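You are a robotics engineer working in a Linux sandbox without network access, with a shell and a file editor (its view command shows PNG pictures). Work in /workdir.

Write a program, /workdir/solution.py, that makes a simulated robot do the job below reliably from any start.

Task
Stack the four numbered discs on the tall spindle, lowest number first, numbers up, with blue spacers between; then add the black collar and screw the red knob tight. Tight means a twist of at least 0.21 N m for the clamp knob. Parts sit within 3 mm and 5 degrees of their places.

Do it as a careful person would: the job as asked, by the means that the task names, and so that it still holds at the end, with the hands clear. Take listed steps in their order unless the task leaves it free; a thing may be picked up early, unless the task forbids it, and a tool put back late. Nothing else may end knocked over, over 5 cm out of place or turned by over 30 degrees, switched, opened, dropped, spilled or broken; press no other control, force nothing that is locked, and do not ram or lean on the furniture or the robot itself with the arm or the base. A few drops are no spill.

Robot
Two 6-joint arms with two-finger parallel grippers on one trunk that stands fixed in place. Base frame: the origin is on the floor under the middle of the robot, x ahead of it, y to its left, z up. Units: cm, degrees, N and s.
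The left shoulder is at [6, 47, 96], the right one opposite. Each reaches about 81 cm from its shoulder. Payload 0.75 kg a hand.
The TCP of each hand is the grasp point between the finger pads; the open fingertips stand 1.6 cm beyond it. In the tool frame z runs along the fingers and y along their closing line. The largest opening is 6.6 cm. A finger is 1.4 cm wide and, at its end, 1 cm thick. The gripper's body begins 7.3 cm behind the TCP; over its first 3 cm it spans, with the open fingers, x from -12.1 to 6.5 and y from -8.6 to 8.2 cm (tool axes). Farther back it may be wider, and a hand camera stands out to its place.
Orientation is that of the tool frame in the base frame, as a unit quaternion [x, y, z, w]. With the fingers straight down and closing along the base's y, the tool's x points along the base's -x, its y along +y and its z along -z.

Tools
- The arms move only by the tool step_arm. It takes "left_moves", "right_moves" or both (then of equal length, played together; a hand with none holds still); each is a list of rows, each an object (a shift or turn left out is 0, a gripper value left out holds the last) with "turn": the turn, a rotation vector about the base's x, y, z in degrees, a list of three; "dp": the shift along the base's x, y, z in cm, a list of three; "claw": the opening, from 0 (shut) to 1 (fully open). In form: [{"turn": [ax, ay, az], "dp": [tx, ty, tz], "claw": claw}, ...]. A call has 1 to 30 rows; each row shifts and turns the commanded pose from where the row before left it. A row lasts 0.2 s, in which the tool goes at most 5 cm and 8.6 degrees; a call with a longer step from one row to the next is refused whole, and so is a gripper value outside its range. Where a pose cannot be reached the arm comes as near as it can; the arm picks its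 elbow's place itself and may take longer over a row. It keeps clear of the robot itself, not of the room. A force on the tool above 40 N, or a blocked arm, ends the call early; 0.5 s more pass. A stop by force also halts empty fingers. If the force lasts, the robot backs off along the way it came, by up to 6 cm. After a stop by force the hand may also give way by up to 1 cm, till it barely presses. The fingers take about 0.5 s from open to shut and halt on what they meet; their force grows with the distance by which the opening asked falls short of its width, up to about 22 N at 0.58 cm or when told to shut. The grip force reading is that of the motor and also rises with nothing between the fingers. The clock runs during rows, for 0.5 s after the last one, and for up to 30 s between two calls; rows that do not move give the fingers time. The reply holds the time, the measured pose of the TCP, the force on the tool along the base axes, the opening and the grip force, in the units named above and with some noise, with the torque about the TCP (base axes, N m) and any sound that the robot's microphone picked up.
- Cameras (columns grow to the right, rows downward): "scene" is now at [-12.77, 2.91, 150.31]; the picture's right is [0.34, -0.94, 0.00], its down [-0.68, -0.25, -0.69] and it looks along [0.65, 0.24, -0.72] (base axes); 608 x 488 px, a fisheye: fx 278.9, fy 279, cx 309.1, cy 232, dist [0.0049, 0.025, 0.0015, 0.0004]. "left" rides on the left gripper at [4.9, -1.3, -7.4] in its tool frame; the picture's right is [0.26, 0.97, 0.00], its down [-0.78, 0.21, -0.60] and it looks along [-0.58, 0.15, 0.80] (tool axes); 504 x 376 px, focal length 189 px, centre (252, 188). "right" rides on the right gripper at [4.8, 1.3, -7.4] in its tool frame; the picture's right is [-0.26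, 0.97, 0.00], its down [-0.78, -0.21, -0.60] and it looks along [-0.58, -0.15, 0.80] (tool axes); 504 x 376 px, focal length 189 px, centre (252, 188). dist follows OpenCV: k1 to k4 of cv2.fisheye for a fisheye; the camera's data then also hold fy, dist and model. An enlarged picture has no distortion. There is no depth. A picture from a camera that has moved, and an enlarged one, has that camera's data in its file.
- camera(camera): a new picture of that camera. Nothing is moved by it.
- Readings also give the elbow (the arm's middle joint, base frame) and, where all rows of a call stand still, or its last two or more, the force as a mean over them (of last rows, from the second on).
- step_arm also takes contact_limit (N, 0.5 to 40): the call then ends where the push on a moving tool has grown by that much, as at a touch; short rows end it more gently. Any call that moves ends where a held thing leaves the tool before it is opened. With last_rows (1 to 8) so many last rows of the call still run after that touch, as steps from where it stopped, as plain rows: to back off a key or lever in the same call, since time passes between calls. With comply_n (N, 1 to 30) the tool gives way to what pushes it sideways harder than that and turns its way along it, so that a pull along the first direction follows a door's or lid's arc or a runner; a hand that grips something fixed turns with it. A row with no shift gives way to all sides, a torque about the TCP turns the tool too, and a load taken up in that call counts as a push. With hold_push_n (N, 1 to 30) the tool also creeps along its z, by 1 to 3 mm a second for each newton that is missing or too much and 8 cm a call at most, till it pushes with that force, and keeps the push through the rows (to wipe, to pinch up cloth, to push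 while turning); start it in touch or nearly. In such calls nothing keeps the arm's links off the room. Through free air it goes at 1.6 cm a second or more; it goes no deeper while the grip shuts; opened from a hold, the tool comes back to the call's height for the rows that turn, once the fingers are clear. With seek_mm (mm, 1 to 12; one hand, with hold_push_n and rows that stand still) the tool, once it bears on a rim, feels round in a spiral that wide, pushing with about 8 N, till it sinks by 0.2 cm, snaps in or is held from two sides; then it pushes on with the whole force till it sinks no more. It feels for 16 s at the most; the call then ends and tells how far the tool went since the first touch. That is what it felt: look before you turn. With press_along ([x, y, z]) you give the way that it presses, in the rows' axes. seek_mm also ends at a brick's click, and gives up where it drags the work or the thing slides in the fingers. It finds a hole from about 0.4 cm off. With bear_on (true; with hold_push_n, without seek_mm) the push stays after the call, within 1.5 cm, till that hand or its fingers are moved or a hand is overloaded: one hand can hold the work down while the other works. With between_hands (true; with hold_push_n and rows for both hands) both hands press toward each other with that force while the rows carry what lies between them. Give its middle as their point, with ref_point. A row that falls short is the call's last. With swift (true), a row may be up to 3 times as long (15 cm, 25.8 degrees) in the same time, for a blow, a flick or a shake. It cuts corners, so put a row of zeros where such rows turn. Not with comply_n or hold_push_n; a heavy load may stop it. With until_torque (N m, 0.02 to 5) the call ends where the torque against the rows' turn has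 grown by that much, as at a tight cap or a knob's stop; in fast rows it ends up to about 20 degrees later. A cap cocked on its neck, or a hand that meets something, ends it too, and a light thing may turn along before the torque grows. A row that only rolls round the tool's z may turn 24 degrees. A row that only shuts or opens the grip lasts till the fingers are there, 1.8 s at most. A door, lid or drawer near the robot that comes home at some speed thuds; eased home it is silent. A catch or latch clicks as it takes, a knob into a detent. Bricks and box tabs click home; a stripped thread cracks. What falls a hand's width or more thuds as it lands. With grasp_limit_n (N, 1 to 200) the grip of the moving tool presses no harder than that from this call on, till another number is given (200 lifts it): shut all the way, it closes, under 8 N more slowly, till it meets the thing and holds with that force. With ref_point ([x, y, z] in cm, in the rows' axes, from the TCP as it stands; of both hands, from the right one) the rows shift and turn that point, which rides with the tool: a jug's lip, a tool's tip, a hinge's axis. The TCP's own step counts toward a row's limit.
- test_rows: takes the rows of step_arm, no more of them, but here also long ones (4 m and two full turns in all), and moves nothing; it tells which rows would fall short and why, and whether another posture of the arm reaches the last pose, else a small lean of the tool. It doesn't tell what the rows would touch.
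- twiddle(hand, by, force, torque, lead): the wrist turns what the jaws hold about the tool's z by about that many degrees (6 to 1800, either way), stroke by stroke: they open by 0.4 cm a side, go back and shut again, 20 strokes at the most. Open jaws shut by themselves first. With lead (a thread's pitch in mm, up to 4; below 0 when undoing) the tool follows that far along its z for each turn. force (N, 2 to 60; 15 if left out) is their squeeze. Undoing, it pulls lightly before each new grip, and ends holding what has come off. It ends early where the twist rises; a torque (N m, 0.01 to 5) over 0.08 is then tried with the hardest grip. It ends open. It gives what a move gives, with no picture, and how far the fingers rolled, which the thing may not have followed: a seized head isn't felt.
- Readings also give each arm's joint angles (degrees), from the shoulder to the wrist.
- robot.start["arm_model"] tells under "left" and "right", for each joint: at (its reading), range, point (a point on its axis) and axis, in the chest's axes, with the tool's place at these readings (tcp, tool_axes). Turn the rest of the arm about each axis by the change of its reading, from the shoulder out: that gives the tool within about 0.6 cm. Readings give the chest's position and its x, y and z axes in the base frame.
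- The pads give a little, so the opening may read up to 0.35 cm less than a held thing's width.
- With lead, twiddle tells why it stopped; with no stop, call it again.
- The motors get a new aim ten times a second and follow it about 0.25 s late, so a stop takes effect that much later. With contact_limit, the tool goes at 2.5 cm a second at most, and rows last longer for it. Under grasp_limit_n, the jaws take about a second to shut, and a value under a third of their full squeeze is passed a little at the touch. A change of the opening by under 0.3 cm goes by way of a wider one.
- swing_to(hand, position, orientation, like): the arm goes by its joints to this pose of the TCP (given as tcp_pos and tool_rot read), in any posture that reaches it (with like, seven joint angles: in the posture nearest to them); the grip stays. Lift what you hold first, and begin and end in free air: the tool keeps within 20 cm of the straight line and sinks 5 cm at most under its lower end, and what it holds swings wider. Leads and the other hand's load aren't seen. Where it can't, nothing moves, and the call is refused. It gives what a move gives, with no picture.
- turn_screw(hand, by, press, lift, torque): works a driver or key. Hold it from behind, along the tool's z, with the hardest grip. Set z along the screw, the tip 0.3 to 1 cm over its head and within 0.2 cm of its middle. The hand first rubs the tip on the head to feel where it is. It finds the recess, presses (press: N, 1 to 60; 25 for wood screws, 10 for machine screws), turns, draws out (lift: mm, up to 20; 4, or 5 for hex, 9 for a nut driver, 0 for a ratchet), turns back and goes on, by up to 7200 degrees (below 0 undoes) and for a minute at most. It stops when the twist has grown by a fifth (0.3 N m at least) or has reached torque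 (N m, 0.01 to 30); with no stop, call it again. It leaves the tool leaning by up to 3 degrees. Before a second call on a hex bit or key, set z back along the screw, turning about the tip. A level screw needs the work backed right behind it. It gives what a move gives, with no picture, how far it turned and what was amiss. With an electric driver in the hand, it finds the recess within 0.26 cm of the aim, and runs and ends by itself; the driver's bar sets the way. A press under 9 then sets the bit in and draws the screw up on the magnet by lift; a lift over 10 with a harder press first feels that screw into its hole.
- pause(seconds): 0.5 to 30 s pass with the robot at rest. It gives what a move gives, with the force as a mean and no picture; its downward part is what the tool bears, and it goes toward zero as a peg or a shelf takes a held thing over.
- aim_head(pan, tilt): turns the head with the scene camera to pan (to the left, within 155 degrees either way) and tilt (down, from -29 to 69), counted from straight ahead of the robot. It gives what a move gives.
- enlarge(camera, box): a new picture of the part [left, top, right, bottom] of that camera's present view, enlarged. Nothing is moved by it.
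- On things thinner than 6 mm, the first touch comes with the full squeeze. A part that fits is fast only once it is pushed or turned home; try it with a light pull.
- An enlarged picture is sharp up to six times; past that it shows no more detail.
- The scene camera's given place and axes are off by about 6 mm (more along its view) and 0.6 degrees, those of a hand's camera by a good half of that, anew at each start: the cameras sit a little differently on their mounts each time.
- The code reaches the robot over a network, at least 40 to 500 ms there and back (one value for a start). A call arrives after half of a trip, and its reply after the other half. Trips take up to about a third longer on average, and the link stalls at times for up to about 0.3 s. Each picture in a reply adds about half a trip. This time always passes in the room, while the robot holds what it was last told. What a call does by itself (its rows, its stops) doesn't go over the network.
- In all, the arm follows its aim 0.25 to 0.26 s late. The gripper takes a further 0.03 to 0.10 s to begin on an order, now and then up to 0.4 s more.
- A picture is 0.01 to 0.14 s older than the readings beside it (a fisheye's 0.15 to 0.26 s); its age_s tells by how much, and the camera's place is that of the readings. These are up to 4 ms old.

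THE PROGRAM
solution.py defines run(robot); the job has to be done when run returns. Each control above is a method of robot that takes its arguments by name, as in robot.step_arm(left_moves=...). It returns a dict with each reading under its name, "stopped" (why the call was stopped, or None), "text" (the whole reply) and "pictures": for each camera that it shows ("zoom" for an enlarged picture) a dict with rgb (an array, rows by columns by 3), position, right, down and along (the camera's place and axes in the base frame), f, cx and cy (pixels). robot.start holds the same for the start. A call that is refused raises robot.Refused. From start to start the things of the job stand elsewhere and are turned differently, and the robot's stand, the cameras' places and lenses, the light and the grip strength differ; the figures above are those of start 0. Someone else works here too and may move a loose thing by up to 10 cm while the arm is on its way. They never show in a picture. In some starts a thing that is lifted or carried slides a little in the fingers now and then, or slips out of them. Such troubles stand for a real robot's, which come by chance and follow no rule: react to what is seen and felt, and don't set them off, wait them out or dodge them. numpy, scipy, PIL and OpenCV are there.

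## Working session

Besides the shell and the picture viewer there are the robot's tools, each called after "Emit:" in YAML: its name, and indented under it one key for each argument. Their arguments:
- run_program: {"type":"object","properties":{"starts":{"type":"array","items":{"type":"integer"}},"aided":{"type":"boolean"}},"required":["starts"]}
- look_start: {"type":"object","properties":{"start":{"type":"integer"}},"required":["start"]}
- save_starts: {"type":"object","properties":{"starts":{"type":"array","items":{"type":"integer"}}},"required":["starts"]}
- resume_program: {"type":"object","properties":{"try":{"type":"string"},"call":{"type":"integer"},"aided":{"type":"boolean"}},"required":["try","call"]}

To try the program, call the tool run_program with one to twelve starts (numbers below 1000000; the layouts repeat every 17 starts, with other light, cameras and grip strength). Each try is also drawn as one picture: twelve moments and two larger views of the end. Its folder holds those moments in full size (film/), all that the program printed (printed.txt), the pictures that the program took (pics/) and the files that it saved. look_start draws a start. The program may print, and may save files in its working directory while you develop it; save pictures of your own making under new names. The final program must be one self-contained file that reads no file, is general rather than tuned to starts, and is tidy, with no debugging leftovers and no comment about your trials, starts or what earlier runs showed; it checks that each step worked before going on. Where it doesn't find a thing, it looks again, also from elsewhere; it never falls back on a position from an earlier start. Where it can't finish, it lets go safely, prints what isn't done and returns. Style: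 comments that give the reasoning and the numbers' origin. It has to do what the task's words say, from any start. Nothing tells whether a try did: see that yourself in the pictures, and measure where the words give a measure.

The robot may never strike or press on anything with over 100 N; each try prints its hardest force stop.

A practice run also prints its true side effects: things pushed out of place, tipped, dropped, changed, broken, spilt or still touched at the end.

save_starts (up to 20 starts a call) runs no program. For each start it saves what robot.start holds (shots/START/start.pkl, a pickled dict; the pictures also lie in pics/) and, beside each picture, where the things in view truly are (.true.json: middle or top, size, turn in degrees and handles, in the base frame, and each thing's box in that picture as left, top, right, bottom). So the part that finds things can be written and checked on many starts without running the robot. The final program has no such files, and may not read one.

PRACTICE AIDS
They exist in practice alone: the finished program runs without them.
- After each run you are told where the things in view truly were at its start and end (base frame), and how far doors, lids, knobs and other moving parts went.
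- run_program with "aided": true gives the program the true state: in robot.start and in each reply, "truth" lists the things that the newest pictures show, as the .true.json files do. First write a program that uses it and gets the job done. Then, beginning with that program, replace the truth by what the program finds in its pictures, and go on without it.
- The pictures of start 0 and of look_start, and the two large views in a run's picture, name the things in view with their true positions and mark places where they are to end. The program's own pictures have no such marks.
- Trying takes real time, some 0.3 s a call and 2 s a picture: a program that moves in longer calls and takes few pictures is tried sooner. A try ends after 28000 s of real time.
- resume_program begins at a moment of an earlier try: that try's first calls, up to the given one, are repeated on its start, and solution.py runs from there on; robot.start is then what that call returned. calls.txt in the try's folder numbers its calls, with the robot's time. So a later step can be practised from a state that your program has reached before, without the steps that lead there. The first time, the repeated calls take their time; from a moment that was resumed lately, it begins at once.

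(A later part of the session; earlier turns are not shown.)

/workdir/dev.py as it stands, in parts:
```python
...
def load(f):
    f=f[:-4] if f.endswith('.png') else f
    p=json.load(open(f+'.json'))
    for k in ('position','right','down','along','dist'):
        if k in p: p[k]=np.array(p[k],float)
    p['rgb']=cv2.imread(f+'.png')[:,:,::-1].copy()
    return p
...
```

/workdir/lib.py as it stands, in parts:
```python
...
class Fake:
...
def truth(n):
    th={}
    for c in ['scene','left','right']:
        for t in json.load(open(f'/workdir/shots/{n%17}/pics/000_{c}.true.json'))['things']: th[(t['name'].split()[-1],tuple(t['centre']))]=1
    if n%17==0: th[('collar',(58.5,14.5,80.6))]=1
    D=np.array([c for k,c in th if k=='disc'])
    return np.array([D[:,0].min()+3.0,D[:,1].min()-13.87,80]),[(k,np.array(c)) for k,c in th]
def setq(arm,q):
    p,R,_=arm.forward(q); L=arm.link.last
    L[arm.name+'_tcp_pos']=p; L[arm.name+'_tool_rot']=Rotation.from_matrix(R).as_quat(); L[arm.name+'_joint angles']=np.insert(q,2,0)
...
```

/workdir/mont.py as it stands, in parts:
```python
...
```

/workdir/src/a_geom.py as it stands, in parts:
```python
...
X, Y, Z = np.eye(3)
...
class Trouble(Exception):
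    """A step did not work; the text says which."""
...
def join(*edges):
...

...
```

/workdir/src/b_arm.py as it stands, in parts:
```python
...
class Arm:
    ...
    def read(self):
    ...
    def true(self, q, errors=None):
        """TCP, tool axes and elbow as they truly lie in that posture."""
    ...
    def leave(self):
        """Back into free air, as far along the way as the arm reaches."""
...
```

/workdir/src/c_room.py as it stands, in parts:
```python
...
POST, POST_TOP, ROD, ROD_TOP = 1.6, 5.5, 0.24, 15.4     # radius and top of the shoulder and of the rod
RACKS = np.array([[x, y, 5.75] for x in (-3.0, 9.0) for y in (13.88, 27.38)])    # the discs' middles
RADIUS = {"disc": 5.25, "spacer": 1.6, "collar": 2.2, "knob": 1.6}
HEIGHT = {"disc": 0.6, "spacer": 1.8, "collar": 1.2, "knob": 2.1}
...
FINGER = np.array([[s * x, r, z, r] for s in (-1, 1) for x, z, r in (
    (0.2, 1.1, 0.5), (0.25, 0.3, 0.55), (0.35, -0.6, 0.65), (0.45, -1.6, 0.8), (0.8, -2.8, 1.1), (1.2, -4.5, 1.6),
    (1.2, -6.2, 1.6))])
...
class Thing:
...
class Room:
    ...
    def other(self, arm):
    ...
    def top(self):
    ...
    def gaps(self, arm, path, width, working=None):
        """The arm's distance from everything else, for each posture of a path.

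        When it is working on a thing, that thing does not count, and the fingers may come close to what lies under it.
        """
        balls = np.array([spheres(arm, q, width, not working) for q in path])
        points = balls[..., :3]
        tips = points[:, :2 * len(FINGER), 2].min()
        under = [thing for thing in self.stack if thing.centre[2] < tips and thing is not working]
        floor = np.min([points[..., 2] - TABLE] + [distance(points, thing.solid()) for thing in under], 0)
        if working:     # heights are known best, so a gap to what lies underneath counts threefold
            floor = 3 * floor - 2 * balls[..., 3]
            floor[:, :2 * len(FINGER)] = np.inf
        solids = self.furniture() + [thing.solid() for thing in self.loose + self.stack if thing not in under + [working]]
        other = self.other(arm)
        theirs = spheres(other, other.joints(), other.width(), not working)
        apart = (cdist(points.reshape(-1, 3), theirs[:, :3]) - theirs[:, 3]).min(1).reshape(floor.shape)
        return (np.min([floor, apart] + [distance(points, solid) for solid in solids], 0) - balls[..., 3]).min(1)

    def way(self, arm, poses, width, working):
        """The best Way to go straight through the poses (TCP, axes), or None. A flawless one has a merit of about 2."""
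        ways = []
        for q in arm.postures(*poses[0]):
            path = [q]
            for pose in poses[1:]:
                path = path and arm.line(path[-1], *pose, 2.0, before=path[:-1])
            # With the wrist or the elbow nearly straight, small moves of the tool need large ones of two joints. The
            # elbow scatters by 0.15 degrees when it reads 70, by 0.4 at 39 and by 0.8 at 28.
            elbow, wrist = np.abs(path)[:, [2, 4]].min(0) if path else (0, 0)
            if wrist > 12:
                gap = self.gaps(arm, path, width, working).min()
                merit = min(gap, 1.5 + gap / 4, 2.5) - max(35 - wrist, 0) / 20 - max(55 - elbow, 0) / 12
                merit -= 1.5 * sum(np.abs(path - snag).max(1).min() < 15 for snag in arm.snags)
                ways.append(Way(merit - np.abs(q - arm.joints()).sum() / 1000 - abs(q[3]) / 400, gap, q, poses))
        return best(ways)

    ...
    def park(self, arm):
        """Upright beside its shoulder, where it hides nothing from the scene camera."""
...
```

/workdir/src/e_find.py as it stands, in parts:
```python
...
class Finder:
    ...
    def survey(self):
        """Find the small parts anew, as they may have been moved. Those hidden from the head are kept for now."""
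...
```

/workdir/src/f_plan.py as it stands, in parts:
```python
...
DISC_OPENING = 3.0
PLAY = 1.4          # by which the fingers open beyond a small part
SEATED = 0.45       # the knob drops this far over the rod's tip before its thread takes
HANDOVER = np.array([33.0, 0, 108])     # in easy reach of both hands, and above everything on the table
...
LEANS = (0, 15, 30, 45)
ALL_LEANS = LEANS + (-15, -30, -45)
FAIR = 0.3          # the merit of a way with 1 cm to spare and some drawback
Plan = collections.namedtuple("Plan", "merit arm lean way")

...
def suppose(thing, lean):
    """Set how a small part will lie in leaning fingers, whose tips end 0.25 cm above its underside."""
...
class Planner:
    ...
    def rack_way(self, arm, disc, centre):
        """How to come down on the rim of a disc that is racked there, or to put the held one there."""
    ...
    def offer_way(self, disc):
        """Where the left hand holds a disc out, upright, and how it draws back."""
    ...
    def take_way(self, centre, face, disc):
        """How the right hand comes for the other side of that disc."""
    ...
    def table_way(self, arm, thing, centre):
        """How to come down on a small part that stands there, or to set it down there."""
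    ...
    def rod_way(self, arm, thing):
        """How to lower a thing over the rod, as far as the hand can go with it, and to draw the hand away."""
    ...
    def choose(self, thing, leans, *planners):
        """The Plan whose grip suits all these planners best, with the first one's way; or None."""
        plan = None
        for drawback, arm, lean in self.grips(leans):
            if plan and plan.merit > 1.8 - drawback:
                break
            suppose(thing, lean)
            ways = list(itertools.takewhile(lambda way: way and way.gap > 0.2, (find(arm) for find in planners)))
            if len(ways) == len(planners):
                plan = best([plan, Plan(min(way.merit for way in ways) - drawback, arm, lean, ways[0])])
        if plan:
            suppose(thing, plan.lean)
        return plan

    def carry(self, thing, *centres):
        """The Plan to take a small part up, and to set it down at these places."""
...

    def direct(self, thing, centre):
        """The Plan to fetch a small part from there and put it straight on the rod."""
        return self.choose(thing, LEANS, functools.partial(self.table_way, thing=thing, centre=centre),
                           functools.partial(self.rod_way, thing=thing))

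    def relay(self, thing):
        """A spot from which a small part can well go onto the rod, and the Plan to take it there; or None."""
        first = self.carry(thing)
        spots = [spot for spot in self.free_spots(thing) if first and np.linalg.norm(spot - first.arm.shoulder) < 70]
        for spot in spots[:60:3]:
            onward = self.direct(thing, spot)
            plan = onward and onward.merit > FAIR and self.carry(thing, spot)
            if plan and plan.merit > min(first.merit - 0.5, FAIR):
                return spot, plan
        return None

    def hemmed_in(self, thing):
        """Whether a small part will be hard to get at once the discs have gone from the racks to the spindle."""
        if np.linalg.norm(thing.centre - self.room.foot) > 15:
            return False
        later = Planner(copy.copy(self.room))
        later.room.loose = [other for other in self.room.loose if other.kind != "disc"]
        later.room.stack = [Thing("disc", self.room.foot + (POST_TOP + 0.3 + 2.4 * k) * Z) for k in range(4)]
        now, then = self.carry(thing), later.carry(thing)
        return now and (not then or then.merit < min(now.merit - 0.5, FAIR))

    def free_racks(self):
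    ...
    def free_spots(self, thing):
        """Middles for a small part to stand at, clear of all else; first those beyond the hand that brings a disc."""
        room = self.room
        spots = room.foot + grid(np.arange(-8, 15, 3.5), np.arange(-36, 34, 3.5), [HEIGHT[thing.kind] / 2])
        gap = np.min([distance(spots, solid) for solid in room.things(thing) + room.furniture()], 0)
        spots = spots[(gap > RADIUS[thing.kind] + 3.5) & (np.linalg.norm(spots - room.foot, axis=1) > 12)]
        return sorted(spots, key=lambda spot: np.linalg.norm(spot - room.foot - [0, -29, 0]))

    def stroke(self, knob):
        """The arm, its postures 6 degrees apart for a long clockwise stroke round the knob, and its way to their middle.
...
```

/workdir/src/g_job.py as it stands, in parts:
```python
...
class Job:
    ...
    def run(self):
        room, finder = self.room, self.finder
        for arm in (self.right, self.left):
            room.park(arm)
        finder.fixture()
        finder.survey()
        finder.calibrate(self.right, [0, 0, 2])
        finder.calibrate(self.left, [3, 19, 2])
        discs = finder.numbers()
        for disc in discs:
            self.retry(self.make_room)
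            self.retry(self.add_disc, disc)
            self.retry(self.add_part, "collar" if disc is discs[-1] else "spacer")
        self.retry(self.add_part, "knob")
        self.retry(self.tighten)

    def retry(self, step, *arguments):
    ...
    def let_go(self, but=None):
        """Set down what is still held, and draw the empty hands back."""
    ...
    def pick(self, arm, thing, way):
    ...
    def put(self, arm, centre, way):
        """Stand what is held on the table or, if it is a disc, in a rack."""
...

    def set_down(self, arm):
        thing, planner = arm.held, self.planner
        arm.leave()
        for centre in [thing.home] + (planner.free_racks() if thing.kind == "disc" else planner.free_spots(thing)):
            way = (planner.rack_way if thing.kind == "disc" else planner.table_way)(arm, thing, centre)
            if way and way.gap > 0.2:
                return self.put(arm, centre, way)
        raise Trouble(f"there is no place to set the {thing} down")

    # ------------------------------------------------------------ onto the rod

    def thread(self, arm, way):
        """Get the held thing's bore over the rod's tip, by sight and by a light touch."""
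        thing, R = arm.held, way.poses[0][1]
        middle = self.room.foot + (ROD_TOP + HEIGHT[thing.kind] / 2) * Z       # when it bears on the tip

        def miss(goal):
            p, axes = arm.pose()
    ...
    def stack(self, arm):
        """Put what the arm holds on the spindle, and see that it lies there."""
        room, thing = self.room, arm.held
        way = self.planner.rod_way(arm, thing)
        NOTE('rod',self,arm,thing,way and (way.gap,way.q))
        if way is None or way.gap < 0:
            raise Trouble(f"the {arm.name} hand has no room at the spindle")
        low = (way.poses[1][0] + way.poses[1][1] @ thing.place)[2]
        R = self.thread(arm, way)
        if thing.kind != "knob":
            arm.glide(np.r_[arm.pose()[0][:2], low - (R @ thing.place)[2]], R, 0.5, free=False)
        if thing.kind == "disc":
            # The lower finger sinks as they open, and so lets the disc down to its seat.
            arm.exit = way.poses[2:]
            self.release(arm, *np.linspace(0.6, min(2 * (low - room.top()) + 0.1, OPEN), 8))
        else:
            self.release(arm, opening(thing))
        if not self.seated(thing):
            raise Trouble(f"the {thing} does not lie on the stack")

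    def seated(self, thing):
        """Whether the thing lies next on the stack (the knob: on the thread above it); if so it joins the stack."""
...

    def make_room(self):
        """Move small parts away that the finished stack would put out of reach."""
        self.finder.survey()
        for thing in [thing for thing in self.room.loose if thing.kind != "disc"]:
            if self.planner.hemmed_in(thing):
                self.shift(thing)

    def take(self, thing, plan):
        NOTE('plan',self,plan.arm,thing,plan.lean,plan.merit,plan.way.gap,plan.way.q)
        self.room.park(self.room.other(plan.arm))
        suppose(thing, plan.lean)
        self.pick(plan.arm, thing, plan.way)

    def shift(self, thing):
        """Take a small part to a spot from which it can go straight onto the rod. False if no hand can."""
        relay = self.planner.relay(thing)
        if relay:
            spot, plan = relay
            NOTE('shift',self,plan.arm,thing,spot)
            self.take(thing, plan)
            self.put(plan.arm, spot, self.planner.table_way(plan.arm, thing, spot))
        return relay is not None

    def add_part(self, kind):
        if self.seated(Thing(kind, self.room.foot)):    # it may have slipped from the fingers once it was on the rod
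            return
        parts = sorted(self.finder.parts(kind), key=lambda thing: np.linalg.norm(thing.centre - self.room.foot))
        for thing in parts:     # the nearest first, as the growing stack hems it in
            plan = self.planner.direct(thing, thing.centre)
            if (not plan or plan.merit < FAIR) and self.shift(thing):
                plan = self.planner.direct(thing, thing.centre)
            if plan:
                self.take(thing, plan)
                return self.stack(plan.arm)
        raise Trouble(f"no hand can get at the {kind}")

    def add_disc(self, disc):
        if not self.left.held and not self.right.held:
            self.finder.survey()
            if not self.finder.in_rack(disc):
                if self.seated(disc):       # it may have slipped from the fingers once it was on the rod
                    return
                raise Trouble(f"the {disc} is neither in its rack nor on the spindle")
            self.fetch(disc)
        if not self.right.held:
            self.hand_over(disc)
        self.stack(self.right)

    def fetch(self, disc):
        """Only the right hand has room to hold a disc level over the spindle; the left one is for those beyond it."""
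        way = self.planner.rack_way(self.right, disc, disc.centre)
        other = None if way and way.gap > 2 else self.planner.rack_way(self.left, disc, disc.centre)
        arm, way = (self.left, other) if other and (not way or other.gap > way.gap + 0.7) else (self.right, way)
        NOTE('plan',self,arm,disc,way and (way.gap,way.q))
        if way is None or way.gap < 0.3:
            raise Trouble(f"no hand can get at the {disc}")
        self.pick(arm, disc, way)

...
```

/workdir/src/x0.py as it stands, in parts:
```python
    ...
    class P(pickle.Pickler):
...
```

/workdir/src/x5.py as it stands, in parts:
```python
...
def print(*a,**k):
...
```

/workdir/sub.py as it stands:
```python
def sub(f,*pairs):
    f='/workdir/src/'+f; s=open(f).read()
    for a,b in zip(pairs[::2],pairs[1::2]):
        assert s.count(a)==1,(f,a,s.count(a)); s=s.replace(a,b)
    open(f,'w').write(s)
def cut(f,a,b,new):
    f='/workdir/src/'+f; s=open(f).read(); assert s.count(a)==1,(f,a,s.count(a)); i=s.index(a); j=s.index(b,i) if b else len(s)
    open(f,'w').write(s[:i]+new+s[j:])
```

```bash
cd /workdir && cat > e.py <<'E'
from sub import *
sub('g_job.py','''            self.retry(self.make_room)
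''','','''        self.finder.survey()
        for thing in [thing for thing in self.room.loose if thing.kind != "disc"]:
            if self.planner.hemmed_in(thing):
                self.shift(thing)
''','''        for thing in [thing for thing in self.room.loose if thing.kind != "disc"]:
            if self.planner.hemmed_in(thing) and self.shift(thing):
                self.let_go()
''','''            self.fetch(disc)
''','''            self.make_room()
            self.fetch(disc)
''')
E
python3 e.py; cat > t2.py <<'E'
exec(open('lib.py').read())
def NOTE(*a): pass
def pl(p): return p and f'{p.arm.name[0]}{p.lean} m{p.merit:.1f} g{p.way.gap:.1f}'
for n in (map(int,sys.argv[1:]) if sys.argv[1:] else range(17)):
    job=Job(Fake(pickle.load(open(f'/workdir/shots/{n}/start.pkl','rb')))); room=job.room; P=job.planner; S,T=truth(n); room.foot=S; t0=time.time()
    for a in(room.left,room.right): setq(a,np.array([0.0,-50,120,0,100,0]))
    discs=[Thing('disc',S+RACKS[i],0) for i in(2,1,0,3)]
    room.loose=discs+[Thing(k,c) for k,c in T if k!='disc']; out=[]
    def shift(th):
        r=P.relay(th); out.append(f'SHIFT {th} {(th.centre-S)[:2].round()}->'+(f'{(r[0]-S)[:2].round()} {pl(r[1])}' if r else 'NONE'))
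        if r: th.centre=r[0]
        return r
    def add(th):
        room.loose.remove(th); th.centre=np.r_[S[:2],room.top()+HEIGHT[th.kind]/2]; th.axis=2; room.stack.append(th)
    def part(kind):
        th=min([t for t in room.loose if t.kind==kind],key=lambda t:np.linalg.norm(t.centre-S)); p=P.direct(th,th.centre)
        if (not p or p.merit<FAIR) and shift(th): p=P.direct(th,th.centre)
        if p: suppose(th,p.lean); r=P.rod_way(p.arm,th)
        out.append(f'{kind[:2]} '+(f'{pl(p)} e{r.q[2]:.0f}' if p else 'NONE!!')); add(th)
    for d in discs:
        for th in [t for t in room.loose if t.kind!='disc']:
            if P.hemmed_in(th): shift(th)
        w=P.rack_way(room.right,d,d.centre); o=None if w and w.gap>2 else P.rack_way(room.left,d,d.centre)
        arm,w=(room.left,o) if o and (not w or o.gap>w.gap+.7) else (room.right,w)
        p,R=w.poses[1]; d.place,d.up=(d.centre-p)@R,-X@R; s=f'D{arm.name[0]} {w.gap:.1f} e{w.q[2]:.0f}'
        if arm is room.left:
            of=P.offer_way(d); setq(arm,of.q); tk=P.take_way(HANDOVER,-X,d); p,R=tk.poses[1]; d.place,d.up=(HANDOVER-p)@R,-X@R; setq(arm,np.array([0.0,-50,120,0,100,0]))
        r=P.rod_way(room.right,d); s+=f' r{r.gap:.1f}@{np.degrees(np.arctan2(*r.poses[0][1][1::-1,2])):.0f}'; out.append(s); add(d)
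        part('collar' if d is discs[-1] else 'spacer')
    part('knob'); k=room.stack[-1]; k.centre[2]=95.7; arm,st,w=P.stroke(k); out.append(f'stroke {arm.name[0]} {6*len(st)-6} lean{np.degrees(np.arccos(-w.poses[0][1][2,2])):.0f} e{min(q[2] for q in st):.0f}')
    print(n,'|'.join(out),'%.0fs'%(time.time()-t0),flush=True)
E
export OMP_NUM_THREADS=1 OPENBLAS_NUM_THREADS=1; (python3 t2.py 0 1 2 3 4 5 6 7 > o1.txt 2>&1 &) ; python3 t2.py 8 9 10 11 12 13 14 15 16 > o2.txt 2>&1; sleep 20; cat o1.txt o2.txt
```

```text
0 Dl 3.7 e57 r2.2@73|sp r30 m0.5 g1.6 e68|Dl 5.6 e96 r2.4@73|sp r30 m1.1 g2.9 e68|Dl 4.0 e73 r-0.2@113|sp r30 m1.1 g4.6 e68|Dl 5.6 e64 r-0.2@113|SHIFT collar [16. 15.]->NONE|co l30 m0.1 g1.4 e63|kn r30 m1.1 g4.6 e67|stroke r 114 lean30 e48 26s
1 Dr 5.6 e54 r2.0@93|sp r30 m0.7 g1.6 e70|Dr 3.7 e61 r1.9@93|sp r0 m1.9 g3.9 e96|Dr 5.6 e76 r1.0@83|sp r0 m1.9 g6.9 e96|Dr 5.0 e55 r-0.2@113|co r0 m2.0 g4.1 e96|kn r0 m1.9 g3.3 e96|stroke r 180 lean0 e101 18s
2 SHIFT spacer [-4. -7.]->[ -1. -32.] r0 m1.8 g2.0|Dr 5.0 e60 r2.2@123|sp r15 m0.6 g3.2 e57|Dl 5.6 e99 r2.4@123|sp r0 m1.8 g4.1 e75|Dr 5.0 e57 r-0.2@123|sp r0 m1.8 g4.1 e75|Dr 2.6 e53 r-0.2@123|SHIFT collar [ 4. 14.]->NONE|co r30 m-0.3 g0.6 e65|kn r0 m1.8 g10.2 e75|stroke r 180 lean0 e81 48s
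3 SHIFT knob [-5.  3.]->[  2. -29.] r30 m0.2 g1.1|Dr 3.2 e52 r2.2@103|sp r30 m0.6 g2.6 e57|Dl 5.6 e69 r2.4@103|sp r0 m1.8 g5.2 e65|Dr 3.9 e59 r1.0@103|sp r0 m1.8 g5.7 e65|Dl 5.3 e59 r-0.2@113|co r0 m2.0 g4.2 e65|kn r0 m1.8 g11.0 e65|stroke r 180 lean0 e71 37s
4 SHIFT collar [7. 3.]->[ -1. -29.] r0 m0.7 g0.9|Dr 4.0 e59 r0.9@123|sp r15 m0.6 g1.8 e56|Dl 5.6 e61 r0.9@123|sp r0 m1.9 g2.9 e75|Dr 5.6 e60 r-0.2@113|sp r0 m1.9 g4.1 e75|Dr 2.5 e51 r-0.2@113|co r0 m2.0 g9.9 e75|kn r15 m1.6 g3.7 e56|stroke r 180 lean0 e81 43s
5 Dr 1.8 e46 r2.3@93|sp r30 m0.5 g1.6 e61|Dl 5.6 e60 r2.4@103|sp r15 m1.4 g3.5 e56|Dr 2.2 e58 r-0.2@113|sp r15 m1.4 g4.7 e56|Dl 4.6 e58 r-0.2@113|co r15 m1.6 g4.2 e56|kn r15 m1.4 g8.7 e56|stroke r 180 lean0 e55 23s
6 Dr 1.8 e50 r2.2@113|sp r30 m0.5 g2.4 e62|Dl 5.6 e80 r2.4@113|sp r15 m1.4 g4.6 e58|Dr 2.2 e58 r-0.2@113|sp r15 m1.4 g6.6 e58|Dl 5.5 e59 r-0.2@113|SHIFT collar [ 2. 11.]->NONE|co NONE!!|kn r15 m1.4 g6.0 e57|stroke r 180 lean0 e58 39s
7 Dr 5.4 e60 r2.2@123|sp r15 m0.7 g2.1 e72|Dr 2.6 e50 r2.4@123|sp r0 m1.9 g4.1 e87|Dr 5.6 e59 r-0.2@123|sp r0 m1.9 g5.4 e87|Dr 4.4 e60 r-0.2@123|SHIFT collar [ 1. 21.]->NONE|co r15 m-0.0 g0.8 e71|kn r30 m0.5 g1.3 e56|stroke r 180 lean0 e92 43s
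8 Dr 5.0 e58 r2.2@113|sp r15 m0.6 g2.6 e59|Dl 5.6 e80 r2.4@113|sp r0 m1.8 g5.7 e77|Dr 5.6 e56 r-0.2@113|sp r0 m1.8 g5.2 e77|Dr 2.6 e54 r-0.2@113|co r30 m1.3 g2.9 e67|kn r15 m1.6 g3.7 e59|stroke r 180 lean0 e83 20s
9 SHIFT knob [10.  4.]->[  2. -29.] r15 m1.5 g2.3|Dr 5.0 e58 r2.2@113|sp r15 m0.6 g3.3 e59|Dl 5.6 e80 r2.4@113|sp r0 m1.8 g4.4 e77|Dr 5.6 e56 r-0.2@113|sp r0 m1.8 g4.4 e77|Dr 2.6 e54 r-0.2@113|co r0 m1.9 g2.4 e77|kn r0 m1.8 g11.0 e77|stroke r 180 lean0 e83 26s
10 Dl 4.8 e57 r1.8@103|sp r30 m0.5 g2.8 e58|Dl 5.6 e99 r1.8@103|sp r15 m1.4 g4.0 e59|Dr 2.2 e53 r-0.2@123|sp r15 m1.4 g5.8 e59|Dl 5.6 e72 r-0.2@123|co r30 m1.3 g3.6 e90|SHIFT knob [ 3. 11.]->NONE|kn l30 m-0.6 g0.7 e58|stroke r 180 lean0 e56 50s
11 SHIFT knob [-8. -0.]->[  2. -29.] r0 m1.6 g1.8|Dr 5.6 e54 r2.2@123|sp r30 m0.7 g2.1 e70|Dr 3.7 e61 r2.4@113|sp r0 m1.9 g4.2 e96|Dr 5.6 e76 r1.0@83|sp r0 m1.9 g5.4 e96|Dr 5.0 e55 r-0.2@113|co r0 m2.0 g5.0 e96|kn r0 m1.9 g10.3 e96|stroke r 180 lean0 e101 27s
12 Dr 5.6 e54 r2.2@103|sp r30 m0.7 g2.1 e70|Dr 3.7 e61 r2.4@103|sp r0 m1.9 g4.3 e96|Dr 5.6 e76 r1.0@83|sp r0 m1.9 g5.9 e96|Dr 5.0 e55 r-0.2@113|co r0 m2.0 g4.6 e96|kn r0 m1.9 g11.6 e96|stroke r 180 lean0 e101 19s
13 Dr 0.6 e41 r2.1@103|sp r30 m0.5 g1.9 e78|Dl 5.6 e67 r2.1@103|sp r15 m1.4 g4.3 e57|Dl 5.4 e56 r-0.2@113|sp r15 m1.4 g4.3 e57|Dl 5.0 e57 r-0.2@113|co r30 m1.3 g3.5 e81|kn r15 m1.4 g7.9 e57|stroke r 138 lean15 e46 31s
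14 SHIFT knob [ 8. -1.]->[  2. -32.] r0 m1.8 g2.2|Dr 3.2 e58 r2.2@133|sp r30 m0.5 g2.0 e58|Dl 5.6 e107 r2.4@133|sp r0 m1.8 g4.2 e61|Dr 3.0 e55 r-0.2@133|sp r0 m1.8 g4.3 e61|Dl 5.6 e85 r-0.2@133|co r0 m2.0 g4.5 e61|kn r0 m1.8 g10.5 e61|stroke r 180 lean0 e67 26s
15 Dr 3.2 e57 r2.2@123|sp r30 m0.6 g2.7 e56|Dl 5.6 e90 r2.4@123|sp r0 m1.8 g4.2 e65|Dr 3.9 e54 r-0.2@123|sp r0 m1.8 g8.9 e65|Dl 5.6 e61 r-0.2@123|co r30 m1.3 g2.8 e56|SHIFT knob [ 5. 12.]->NONE|kn NONE!!|stroke r 180 lean0 e71 46s
16 Dr 5.0 e58 r2.2@113|sp r15 m0.6 g2.6 e59|Dl 5.6 e80 r2.4@113|sp r0 m1.8 g5.8 e77|Dr 5.6 e56 r-0.2@113|sp r0 m1.8 g6.4 e77|Dr 2.6 e54 r-0.2@113|co r15 m1.4 g2.4 e58|kn r0 m1.8 g10.4 e77|stroke r 180 lean0 e83 20s
```

```bash
cd /workdir && cat > e.py <<'E'
from sub import *
sub('c_room.py','''        tips = points[:, :2 * len(FINGER), 2].min()
        under = [thing for thing in self.stack if thing.centre[2] < tips and thing is not working]
''','''        level = min(arm.true(q)[0][2] for q in path) if self.stack else 0
        under = [thing for thing in self.stack if thing.centre[2] < level and thing is not working]
''')
E
python3 e.py; cat > t3.py <<'E'
exec(open('lib.py').read())
for n,kind in ((6,'collar'),(15,'knob'),(10,'knob'),(2,'collar'),(7,'collar'))[int(sys.argv[1])::2]:
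    job=Job(Fake(pickle.load(open(f'/workdir/shots/{n}/start.pkl','rb')))); room=job.room; P=job.planner; S,T=truth(n); room.foot=S
    for a in(room.left,room.right): setq(a,np.array([0.0,-50,120,0,100,0]))
    discs=[Thing('disc',S+RACKS[i],0) for i in(2,1,0,3)]
    th=[Thing(k,c) for k,c in T if k==kind][0]; print(n,kind,th.centre-S)
    for k in (0,1,3,4):
        room.loose=discs[k:]+[th]; room.stack=[Thing('disc',S+(POST_TOP+.3+2.4*j)*Z) for j in range(k)]; s=''
        for arm in(room.right,room.left):
            s+=' '+arm.name[0]
            for lean in(-45,-30,-15,0,15,30,45):
                suppose(th,lean); w=P.table_way(arm,th,th.centre); s+=' %4.1f/%4.1f'%(w.gap,w.merit) if w else '     -    '
        print(k,s)
E
export OMP_NUM_THREADS=1 OPENBLAS_NUM_THREADS=1; (python3 t3.py 1 > o1.txt 2>&1 &) ; python3 t3.py 0; cat o1.txt
```

```text
6 collar [ 2.2  10.57  0.6 ]
0  r -1.6/-2.0 -0.8/-1.2 -0.5/-1.8     -     -0.4/-1.8 -0.8/-1.2 -2.0/-2.5 l -1.7/-2.2 -1.6/-2.0 -0.3/-1.0     -     -0.2/-1.0 -1.4/-1.8 -2.0/-2.5
1  r -1.6/-2.2 -1.5/-1.9 -1.2/-1.9     -     -0.6/-2.1 -1.4/-2.0 -2.0/-2.5 l -1.2/-1.7 -1.6/-2.0 -0.6/-1.1     -     -0.6/-1.1 -1.4/-1.8 -2.0/-2.5
3  r -0.3/-0.8 -0.4/-1.7 -1.7/-2.0     -     -1.7/-2.1 -0.2/-1.7 -2.0/-2.5 l  0.2/-0.8  0.8/ 0.4  0.5/ 0.2     -     -0.1/-0.6  0.7/ 0.2 -2.0/-2.5
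4  r -0.3/-0.8 -0.4/-1.7 -1.7/-2.0     -     -1.7/-2.1 -0.2/-1.7 -2.0/-2.5 l  0.2/-0.8  0.8/ 0.4  0.5/ 0.2     -     -0.1/-0.6  0.7/ 0.2 -2.0/-2.5
10 knob [ 3.2  10.67  1.  ]
0  r -1.1/-1.6 -0.2/-0.6  0.0/-1.5     -     -0.7/-2.2 -0.1/-0.5 -2.2/-2.7 l -1.7/-2.2 -1.4/-1.8 -1.3/-1.5 -0.5/-0.8  0.7/ 0.3 -1.4/-1.8 -2.2/-2.6
1  r -1.4/-1.9 -1.5/-1.9  0.5/-1.4     -      0.3/-1.6 -1.7/-2.2 -2.2/-2.7 l -0.8/-1.3  0.1/-0.3  1.0/ 0.6  0.5/ 0.2  1.1/ 0.6  0.1/-0.5 -2.2/-2.6
3  r -1.6/-2.1 -2.0/-2.3 -1.2/-2.2     -     -1.4/-2.7 -2.0/-2.4 -2.2/-2.7 l -0.0/-0.6  0.7/ 0.3  1.1/ 0.8  0.3/-0.1  1.1/ 0.6  0.7/ 0.2 -2.2/-2.6
4  r -1.6/-2.1 -2.0/-2.3 -1.4/-2.4     -     -1.4/-2.7 -2.0/-2.4 -2.2/-2.7 l -0.0/-0.6  0.7/ 0.3  0.8/ 0.6  0.3/-0.1  1.1/ 0.6  0.7/ 0.2 -2.2/-2.6
7 collar [ 1.4  20.67  0.6 ]
0  r -1.7/-2.2 -1.2/-1.7 -1.3/-1.6     -     -1.4/-1.8 -1.8/-2.2 -2.0/-2.5 l -1.7/-2.2 -1.5/-1.9 -0.1/-0.5  1.1/ 0.7  1.4/ 1.0 -1.6/-2.0 -2.0/-2.5
1  r -0.8/-1.3 -0.3/-1.2 -1.3/-1.6     -     -1.4/-1.8 -0.1/-0.7 -2.0/-2.5 l -1.7/-2.2 -1.3/-1.8  0.6/-0.1  1.1/ 0.7  1.5/ 1.2 -0.2/-0.6 -2.0/-2.5
3  r -0.3/-0.8  0.7/-0.0  1.2/ 0.9     -      0.8/ 0.2  0.1/-0.3 -2.0/-2.5 l -0.1/-0.6  0.8/-0.3  1.1/ 0.8  1.6/ 1.3  1.5/ 1.2  0.1/-0.3 -2.0/-2.5
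4  r -0.4/-0.9  0.7/-0.0  1.2/ 0.9     -      0.8/ 0.2  0.1/-0.3 -2.0/-2.5 l -0.1/-0.6  0.8/ 0.4  1.9/ 1.5  1.6/ 1.4  1.8/ 1.4  0.9/ 0.6 -2.0/-2.4
15 knob [ 5.2  11.57  1.  ]
0  r -1.2/-1.7 -1.3/-1.7 -0.3/-0.6     -     -0.8/-1.2 -0.8/-1.3 -2.2/-2.6 l -1.7/-2.2 -1.4/-1.9 -0.5/-0.7  0.4/-2.8 -0.6/-1.0 -0.8/-1.3 -2.2/-2.6
1  r -1.1/-1.6 -1.0/-1.4 -0.3/-0.6     -      0.1/-0.4 -0.8/-1.3 -2.2/-2.6 l -1.1/-1.6 -0.9/-1.3 -0.3/-0.6  0.8/-2.5 -0.3/-0.7 -0.8/-1.3 -2.2/-2.6
3  r -0.5/-1.0 -1.4/-1.8 -0.2/-0.5     -     -0.5/-0.9 -1.4/-1.9 -2.2/-2.6 l -0.5/-1.0  0.2/-0.2 -0.1/-0.4  0.8/-2.5 -0.1/-0.5  0.2/-0.3 -2.2/-2.6
4  r -0.5/-1.0 -1.6/-2.1 -0.9/-1.2     -     -1.0/-1.5 -1.4/-1.9 -2.2/-2.6 l -0.5/-1.0  0.2/-0.2 -0.1/-0.4  0.8/-2.5 -0.1/-0.5  0.2/-0.3 -2.2/-2.6
2 collar [ 3.9  13.77  0.6 ]
0  r -1.4/-1.9 -1.2/-1.6 -1.4/-1.7 -0.3/-3.2  0.1/-0.3 -1.4/-1.9 -2.0/-2.5 l -1.3/-1.8 -1.2/-1.7 -1.4/-1.6 -0.3/-0.5  0.1/-0.3 -1.3/-1.7 -2.0/-2.5
1  r -1.1/-1.5 -0.5/-0.9 -0.4/-0.7  0.2/-2.7  0.1/-0.3 -0.6/-1.0 -2.0/-2.5 l -1.0/-1.5 -0.3/-0.8  0.6/ 0.2  0.2/-0.0  0.6/ 0.3 -0.5/-0.9 -2.0/-2.5
3  r -0.2/-0.7  0.4/-0.0  0.6/ 0.3  1.5/-1.4  0.2/-0.3  0.6/ 0.2 -2.0/-2.5 l -0.2/-0.8  0.9/ 0.5  0.9/ 0.7  1.5/ 1.2  1.0/ 0.6  0.9/ 0.4 -2.0/-2.5
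4  r -0.2/-0.7  0.4/-0.0  0.6/ 0.3  1.5/-1.4 -0.1/-0.5  0.6/ 0.2 -2.0/-2.5 l -0.2/-0.8  0.9/ 0.5  0.9/ 0.7  1.5/ 1.2  1.0/ 0.6  0.9/ 0.4 -2.0/-2.5
```

```bash
cd /workdir && cat > e.py <<'E'
from sub import *
sub('c_room.py','''                merit = min(gap, 1.5 + gap / 4, 2.5) - max''','''                merit = min(5 * gap - 1.6, gap, 1.5 + gap / 4, 2.5) - max''')
sub('f_plan.py','PLAY = 1.4 ','PLAY = 1.1 ','way and way.gap > 0.2, (find','way and way.gap > GRAZE, (find',
'''Plan = coll''','''GRAZE = -0.3        # the spheres stand out of the hand by more than this, so such a gap still does as a last resort
Plan = coll''','''    def direct(self, thing, centre):''','''    def direct(self, thing, centre, leans=LEANS):''','self.choose(thing, LEANS, functools','self.choose(thing, leans, functools',
'''first.arm.shoulder) < 70]
        for spot in spots[:60:3]:''','''first.arm.shoulder) < 69]
        for spot in spots[::1 + len(spots) // 25]:''','plan.merit > min(first.merit - 0.5, FAIR):','plan.merit > min(first.merit, FAIR) - 1:',
'np.arange(-8, 15, 3.5)','np.arange(-9.5, 15, 3.5)','''        spots = spots[(gap > RADIUS[thing.kind] + 3.5) & (np.linalg.norm(spots - room.foot, axis=1) > 12)]
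        return sorted(spots, key''','''        return sorted(spots[gap > RADIUS[thing.kind] + 3.3], key''')
sub('g_job.py','''            if (not plan or plan.merit < FAIR) and self.shift(thing):
                plan = self.planner.direct(thing, thing.centre)
''','''            if not plan or plan.merit < FAIR:
                self.shift(thing)
                plan = self.planner.direct(thing, thing.centre, ALL_LEANS)
''','if way is None or way.gap < 0:','if way is None or way.gap < GRAZE:','if way is None or way.gap < 0.3:','if way is None or way.gap < GRAZE:')
cut('g_job.py','    def set_down(','    # ------------------------------------------------------------ onto','''    def set_down(self, arm):
        """Put what is held back where it came from, or else on another free place."""
        thing, planner = arm.held, self.planner
        arm.leave()
        racked = thing.kind == "disc"
        centres = [thing.home] + (planner.free_racks() if racked else planner.free_spots(thing))
        for least, centre in itertools.product((0.4, GRAZE), centres):
            way = (planner.rack_way if racked else planner.table_way)(arm, thing, centre)
            if way and way.gap > least:
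                return self.put(arm, centre, way)
        raise Trouble(f"there is no place to set the {thing} down")

''')
s=open('t2.py').read().replace("if (not p or p.merit<FAIR) and shift(th): p=P.direct(th,th.centre)","if (not p or p.merit<FAIR): shift(th); p=P.direct(th,th.centre,ALL_LEANS)"); open('t2.py','w').write(s)
E
python3 e.py; export OMP_NUM_THREADS=1 OPENBLAS_NUM_THREADS=1; (python3 t2.py 0 2 6 7 > o1.txt 2>&1 &) ; python3 t2.py 10 13 15 > o2.txt 2>&1; sleep 45; cat o1.txt o2.txt
```

```text
0 Dl 3.7 e57 r2.2@73|sp r30 m0.5 g1.6 e68|Dl 5.6 e96 r2.2@73|sp r30 m1.0 g2.9 e68|Dl 4.0 e73 r2.4@113|sp r30 m1.0 g4.0 e68|Dl 5.6 e64 r2.4@113|SHIFT collar [16. 15.]->[-10. -12.] l30 m0.1 g1.4|co r30 m1.2 g4.7 e68|kn r30 m1.0 g4.6 e67|stroke r 114 lean30 e48 29s
2 SHIFT spacer [-4. -7.]->[  1. -32.] r0 m1.8 g2.0|Dr 5.0 e60 r2.2@123|sp r15 m0.6 g3.2 e57|Dl 5.6 e99 r2.2@123|sp r0 m1.7 g4.1 e75|Dr 5.0 e57 r2.4@123|sp r0 m1.7 g4.2 e75|Dr 2.6 e53 r2.4@123|SHIFT collar [ 4. 14.]->[12.  2.] r-15 m-0.2 g0.6|co r30 m1.3 g2.8 e65|kn r0 m1.7 g10.2 e75|stroke r 180 lean0 e81 53s
6 Dr 1.8 e50 r2.2@113|sp r30 m0.5 g2.4 e62|Dl 5.6 e80 r2.2@113|sp r15 m1.3 g4.6 e58|Dr 2.2 e58 r2.4@113|sp r15 m1.3 g6.6 e58|Dl 5.5 e59 r2.4@113|SHIFT collar [ 2. 11.]->[-10.  -1.] l30 m-0.7 g0.6|co r30 m1.1 g1.9 e91|kn r15 m1.3 g6.0 e57|stroke r 180 lean0 e58 64s
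7 Dr 5.4 e60 r2.2@123|sp r15 m0.7 g2.0 e72|Dr 2.6 e50 r2.2@123|sp r0 m1.8 g4.2 e87|Dr 5.6 e59 r2.4@123|sp r0 m1.8 g5.4 e87|Dr 4.4 e60 r2.4@123|SHIFT collar [ 1. 21.]->NONE|co r-15 m0.4 g1.2 e101|kn r30 m0.5 g1.3 e56|stroke r 180 lean0 e92 48s
10 Dl 4.8 e57 r1.8@103|sp r30 m0.5 g2.8 e58|Dl 5.6 e99 r1.8@103|sp r15 m1.3 g4.0 e59|Dr 2.2 e53 r2.4@73|sp r15 m1.3 g5.8 e59|Dl 5.6 e72 r2.4@123|co r30 m1.2 g3.6 e90|SHIFT knob [ 3. 11.]->[-10.  -8.] l-30 m-0.9 g0.8|kn r15 m1.3 g3.2 e59|stroke r 180 lean0 e56 63s
13 Dr 0.6 e41 r2.1@103|sp r30 m0.5 g1.9 e78|Dl 5.6 e67 r2.1@103|sp r15 m1.3 g4.3 e57|Dl 5.4 e56 r2.4@93|sp r15 m1.3 g4.3 e57|Dl 5.0 e57 r2.4@113|co r30 m1.2 g3.5 e81|kn r15 m1.3 g7.9 e57|stroke r 138 lean15 e46 26s
15 Dr 3.2 e57 r2.2@123|sp r30 m0.6 g2.7 e56|Dl 5.6 e90 r2.2@123|sp r0 m1.7 g4.2 e65|Dr 3.9 e54 r2.4@123|sp r0 m1.7 g8.9 e65|Dl 5.6 e61 r2.4@123|co r30 m1.3 g2.8 e56|SHIFT knob [ 5. 12.]->[-10.  -4.] l-30 m-2.0 g0.3|kn r15 m1.0 g1.5 e58|stroke r 180 lean0 e71 68s
```

```bash
cd /workdir && cat > e.py <<'E'
from sub import *
cut('f_plan.py','    def relay(','    def hemmed_in(','''    def relay(self, thing, least=-np.inf):
        """A spot from which a small part can well go onto the rod, and a Plan above that merit to take it there."""
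        first = self.carry(thing)
        if not first or first.merit < least:
            return None
        spots = [spot for spot in self.free_spots(thing) if np.linalg.norm(spot - first.arm.shoulder) < 69]
        for spot in spots[::1 + len(spots) // 25]:
            onward = self.direct(thing, spot)
            plan = onward and onward.merit > FAIR and self.carry(thing, spot)
            if plan and plan.merit > max(min(first.merit, FAIR) - 1, least):
                return spot, plan
        return None

''')
cut('g_job.py','    def make_room(','    def add_disc(','''    def make_room(self):
        """Move small parts away that the finished stack would put out of reach."""
        for thing in [thing for thing in self.room.loose if thing.kind != "disc"]:
            relay = self.planner.hemmed_in(thing) and self.planner.relay(thing)
            if relay:
                self.shift(thing, *relay)

    def take(self, thing, plan):
        NOTE('plan',self,plan.arm,thing,plan.lean,plan.merit,plan.way.gap,plan.way.q)
        self.room.park(self.room.other(plan.arm))
        suppose(thing, plan.lean)
        self.pick(plan.arm, thing, plan.way)

    def shift(self, thing, spot, plan):
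        NOTE('shift',self,plan.arm,thing,spot)
        self.take(thing, plan)
        self.put(plan.arm, spot, self.planner.table_way(plan.arm, thing, spot))
        self.room.park(plan.arm)

    def add_part(self, kind):
        planner = self.planner
        if self.seated(Thing(kind, self.room.foot)):    # it may have slipped from the fingers once it was on the rod
            return
        parts = sorted(self.finder.parts(kind), key=lambda thing: np.linalg.norm(thing.centre - self.room.foot))
        for thing in parts:     # the nearest first, as the growing stack hems it in
            plan = planner.direct(thing, thing.centre)
            if not plan or plan.merit < FAIR:
                # The grip that gets it out of a tight place may not do at the rod; then it is set down in between.
                relay = planner.relay(thing, plan.merit + 0.3 if plan else -np.inf)
                if relay:
                    self.shift(thing, *relay)
                if relay or not plan:
                    plan = planner.direct(thing, thing.centre, ALL_LEANS)
            if plan:
                self.take(thing, plan)
                return self.stack(plan.arm)
        raise Trouble(f"no hand can get at the {kind}")

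''')
s=open('t2.py').read().replace("def shift(th):\n        r=P.relay(th);","def shift(th,least=-np.inf):\n        r=P.relay(th,least);").replace("shift(th); p=P.direct(th,th.centre,ALL_LEANS)","r=shift(th,p.merit+.3 if p else -np.inf); p=P.direct(th,th.centre,ALL_LEANS) if r or not p else p"); open('t2.py','w').write(s)
E
python3 e.py; ./build.sh src/x0.py src/x5.py
```

```text
1703 solution.py
```

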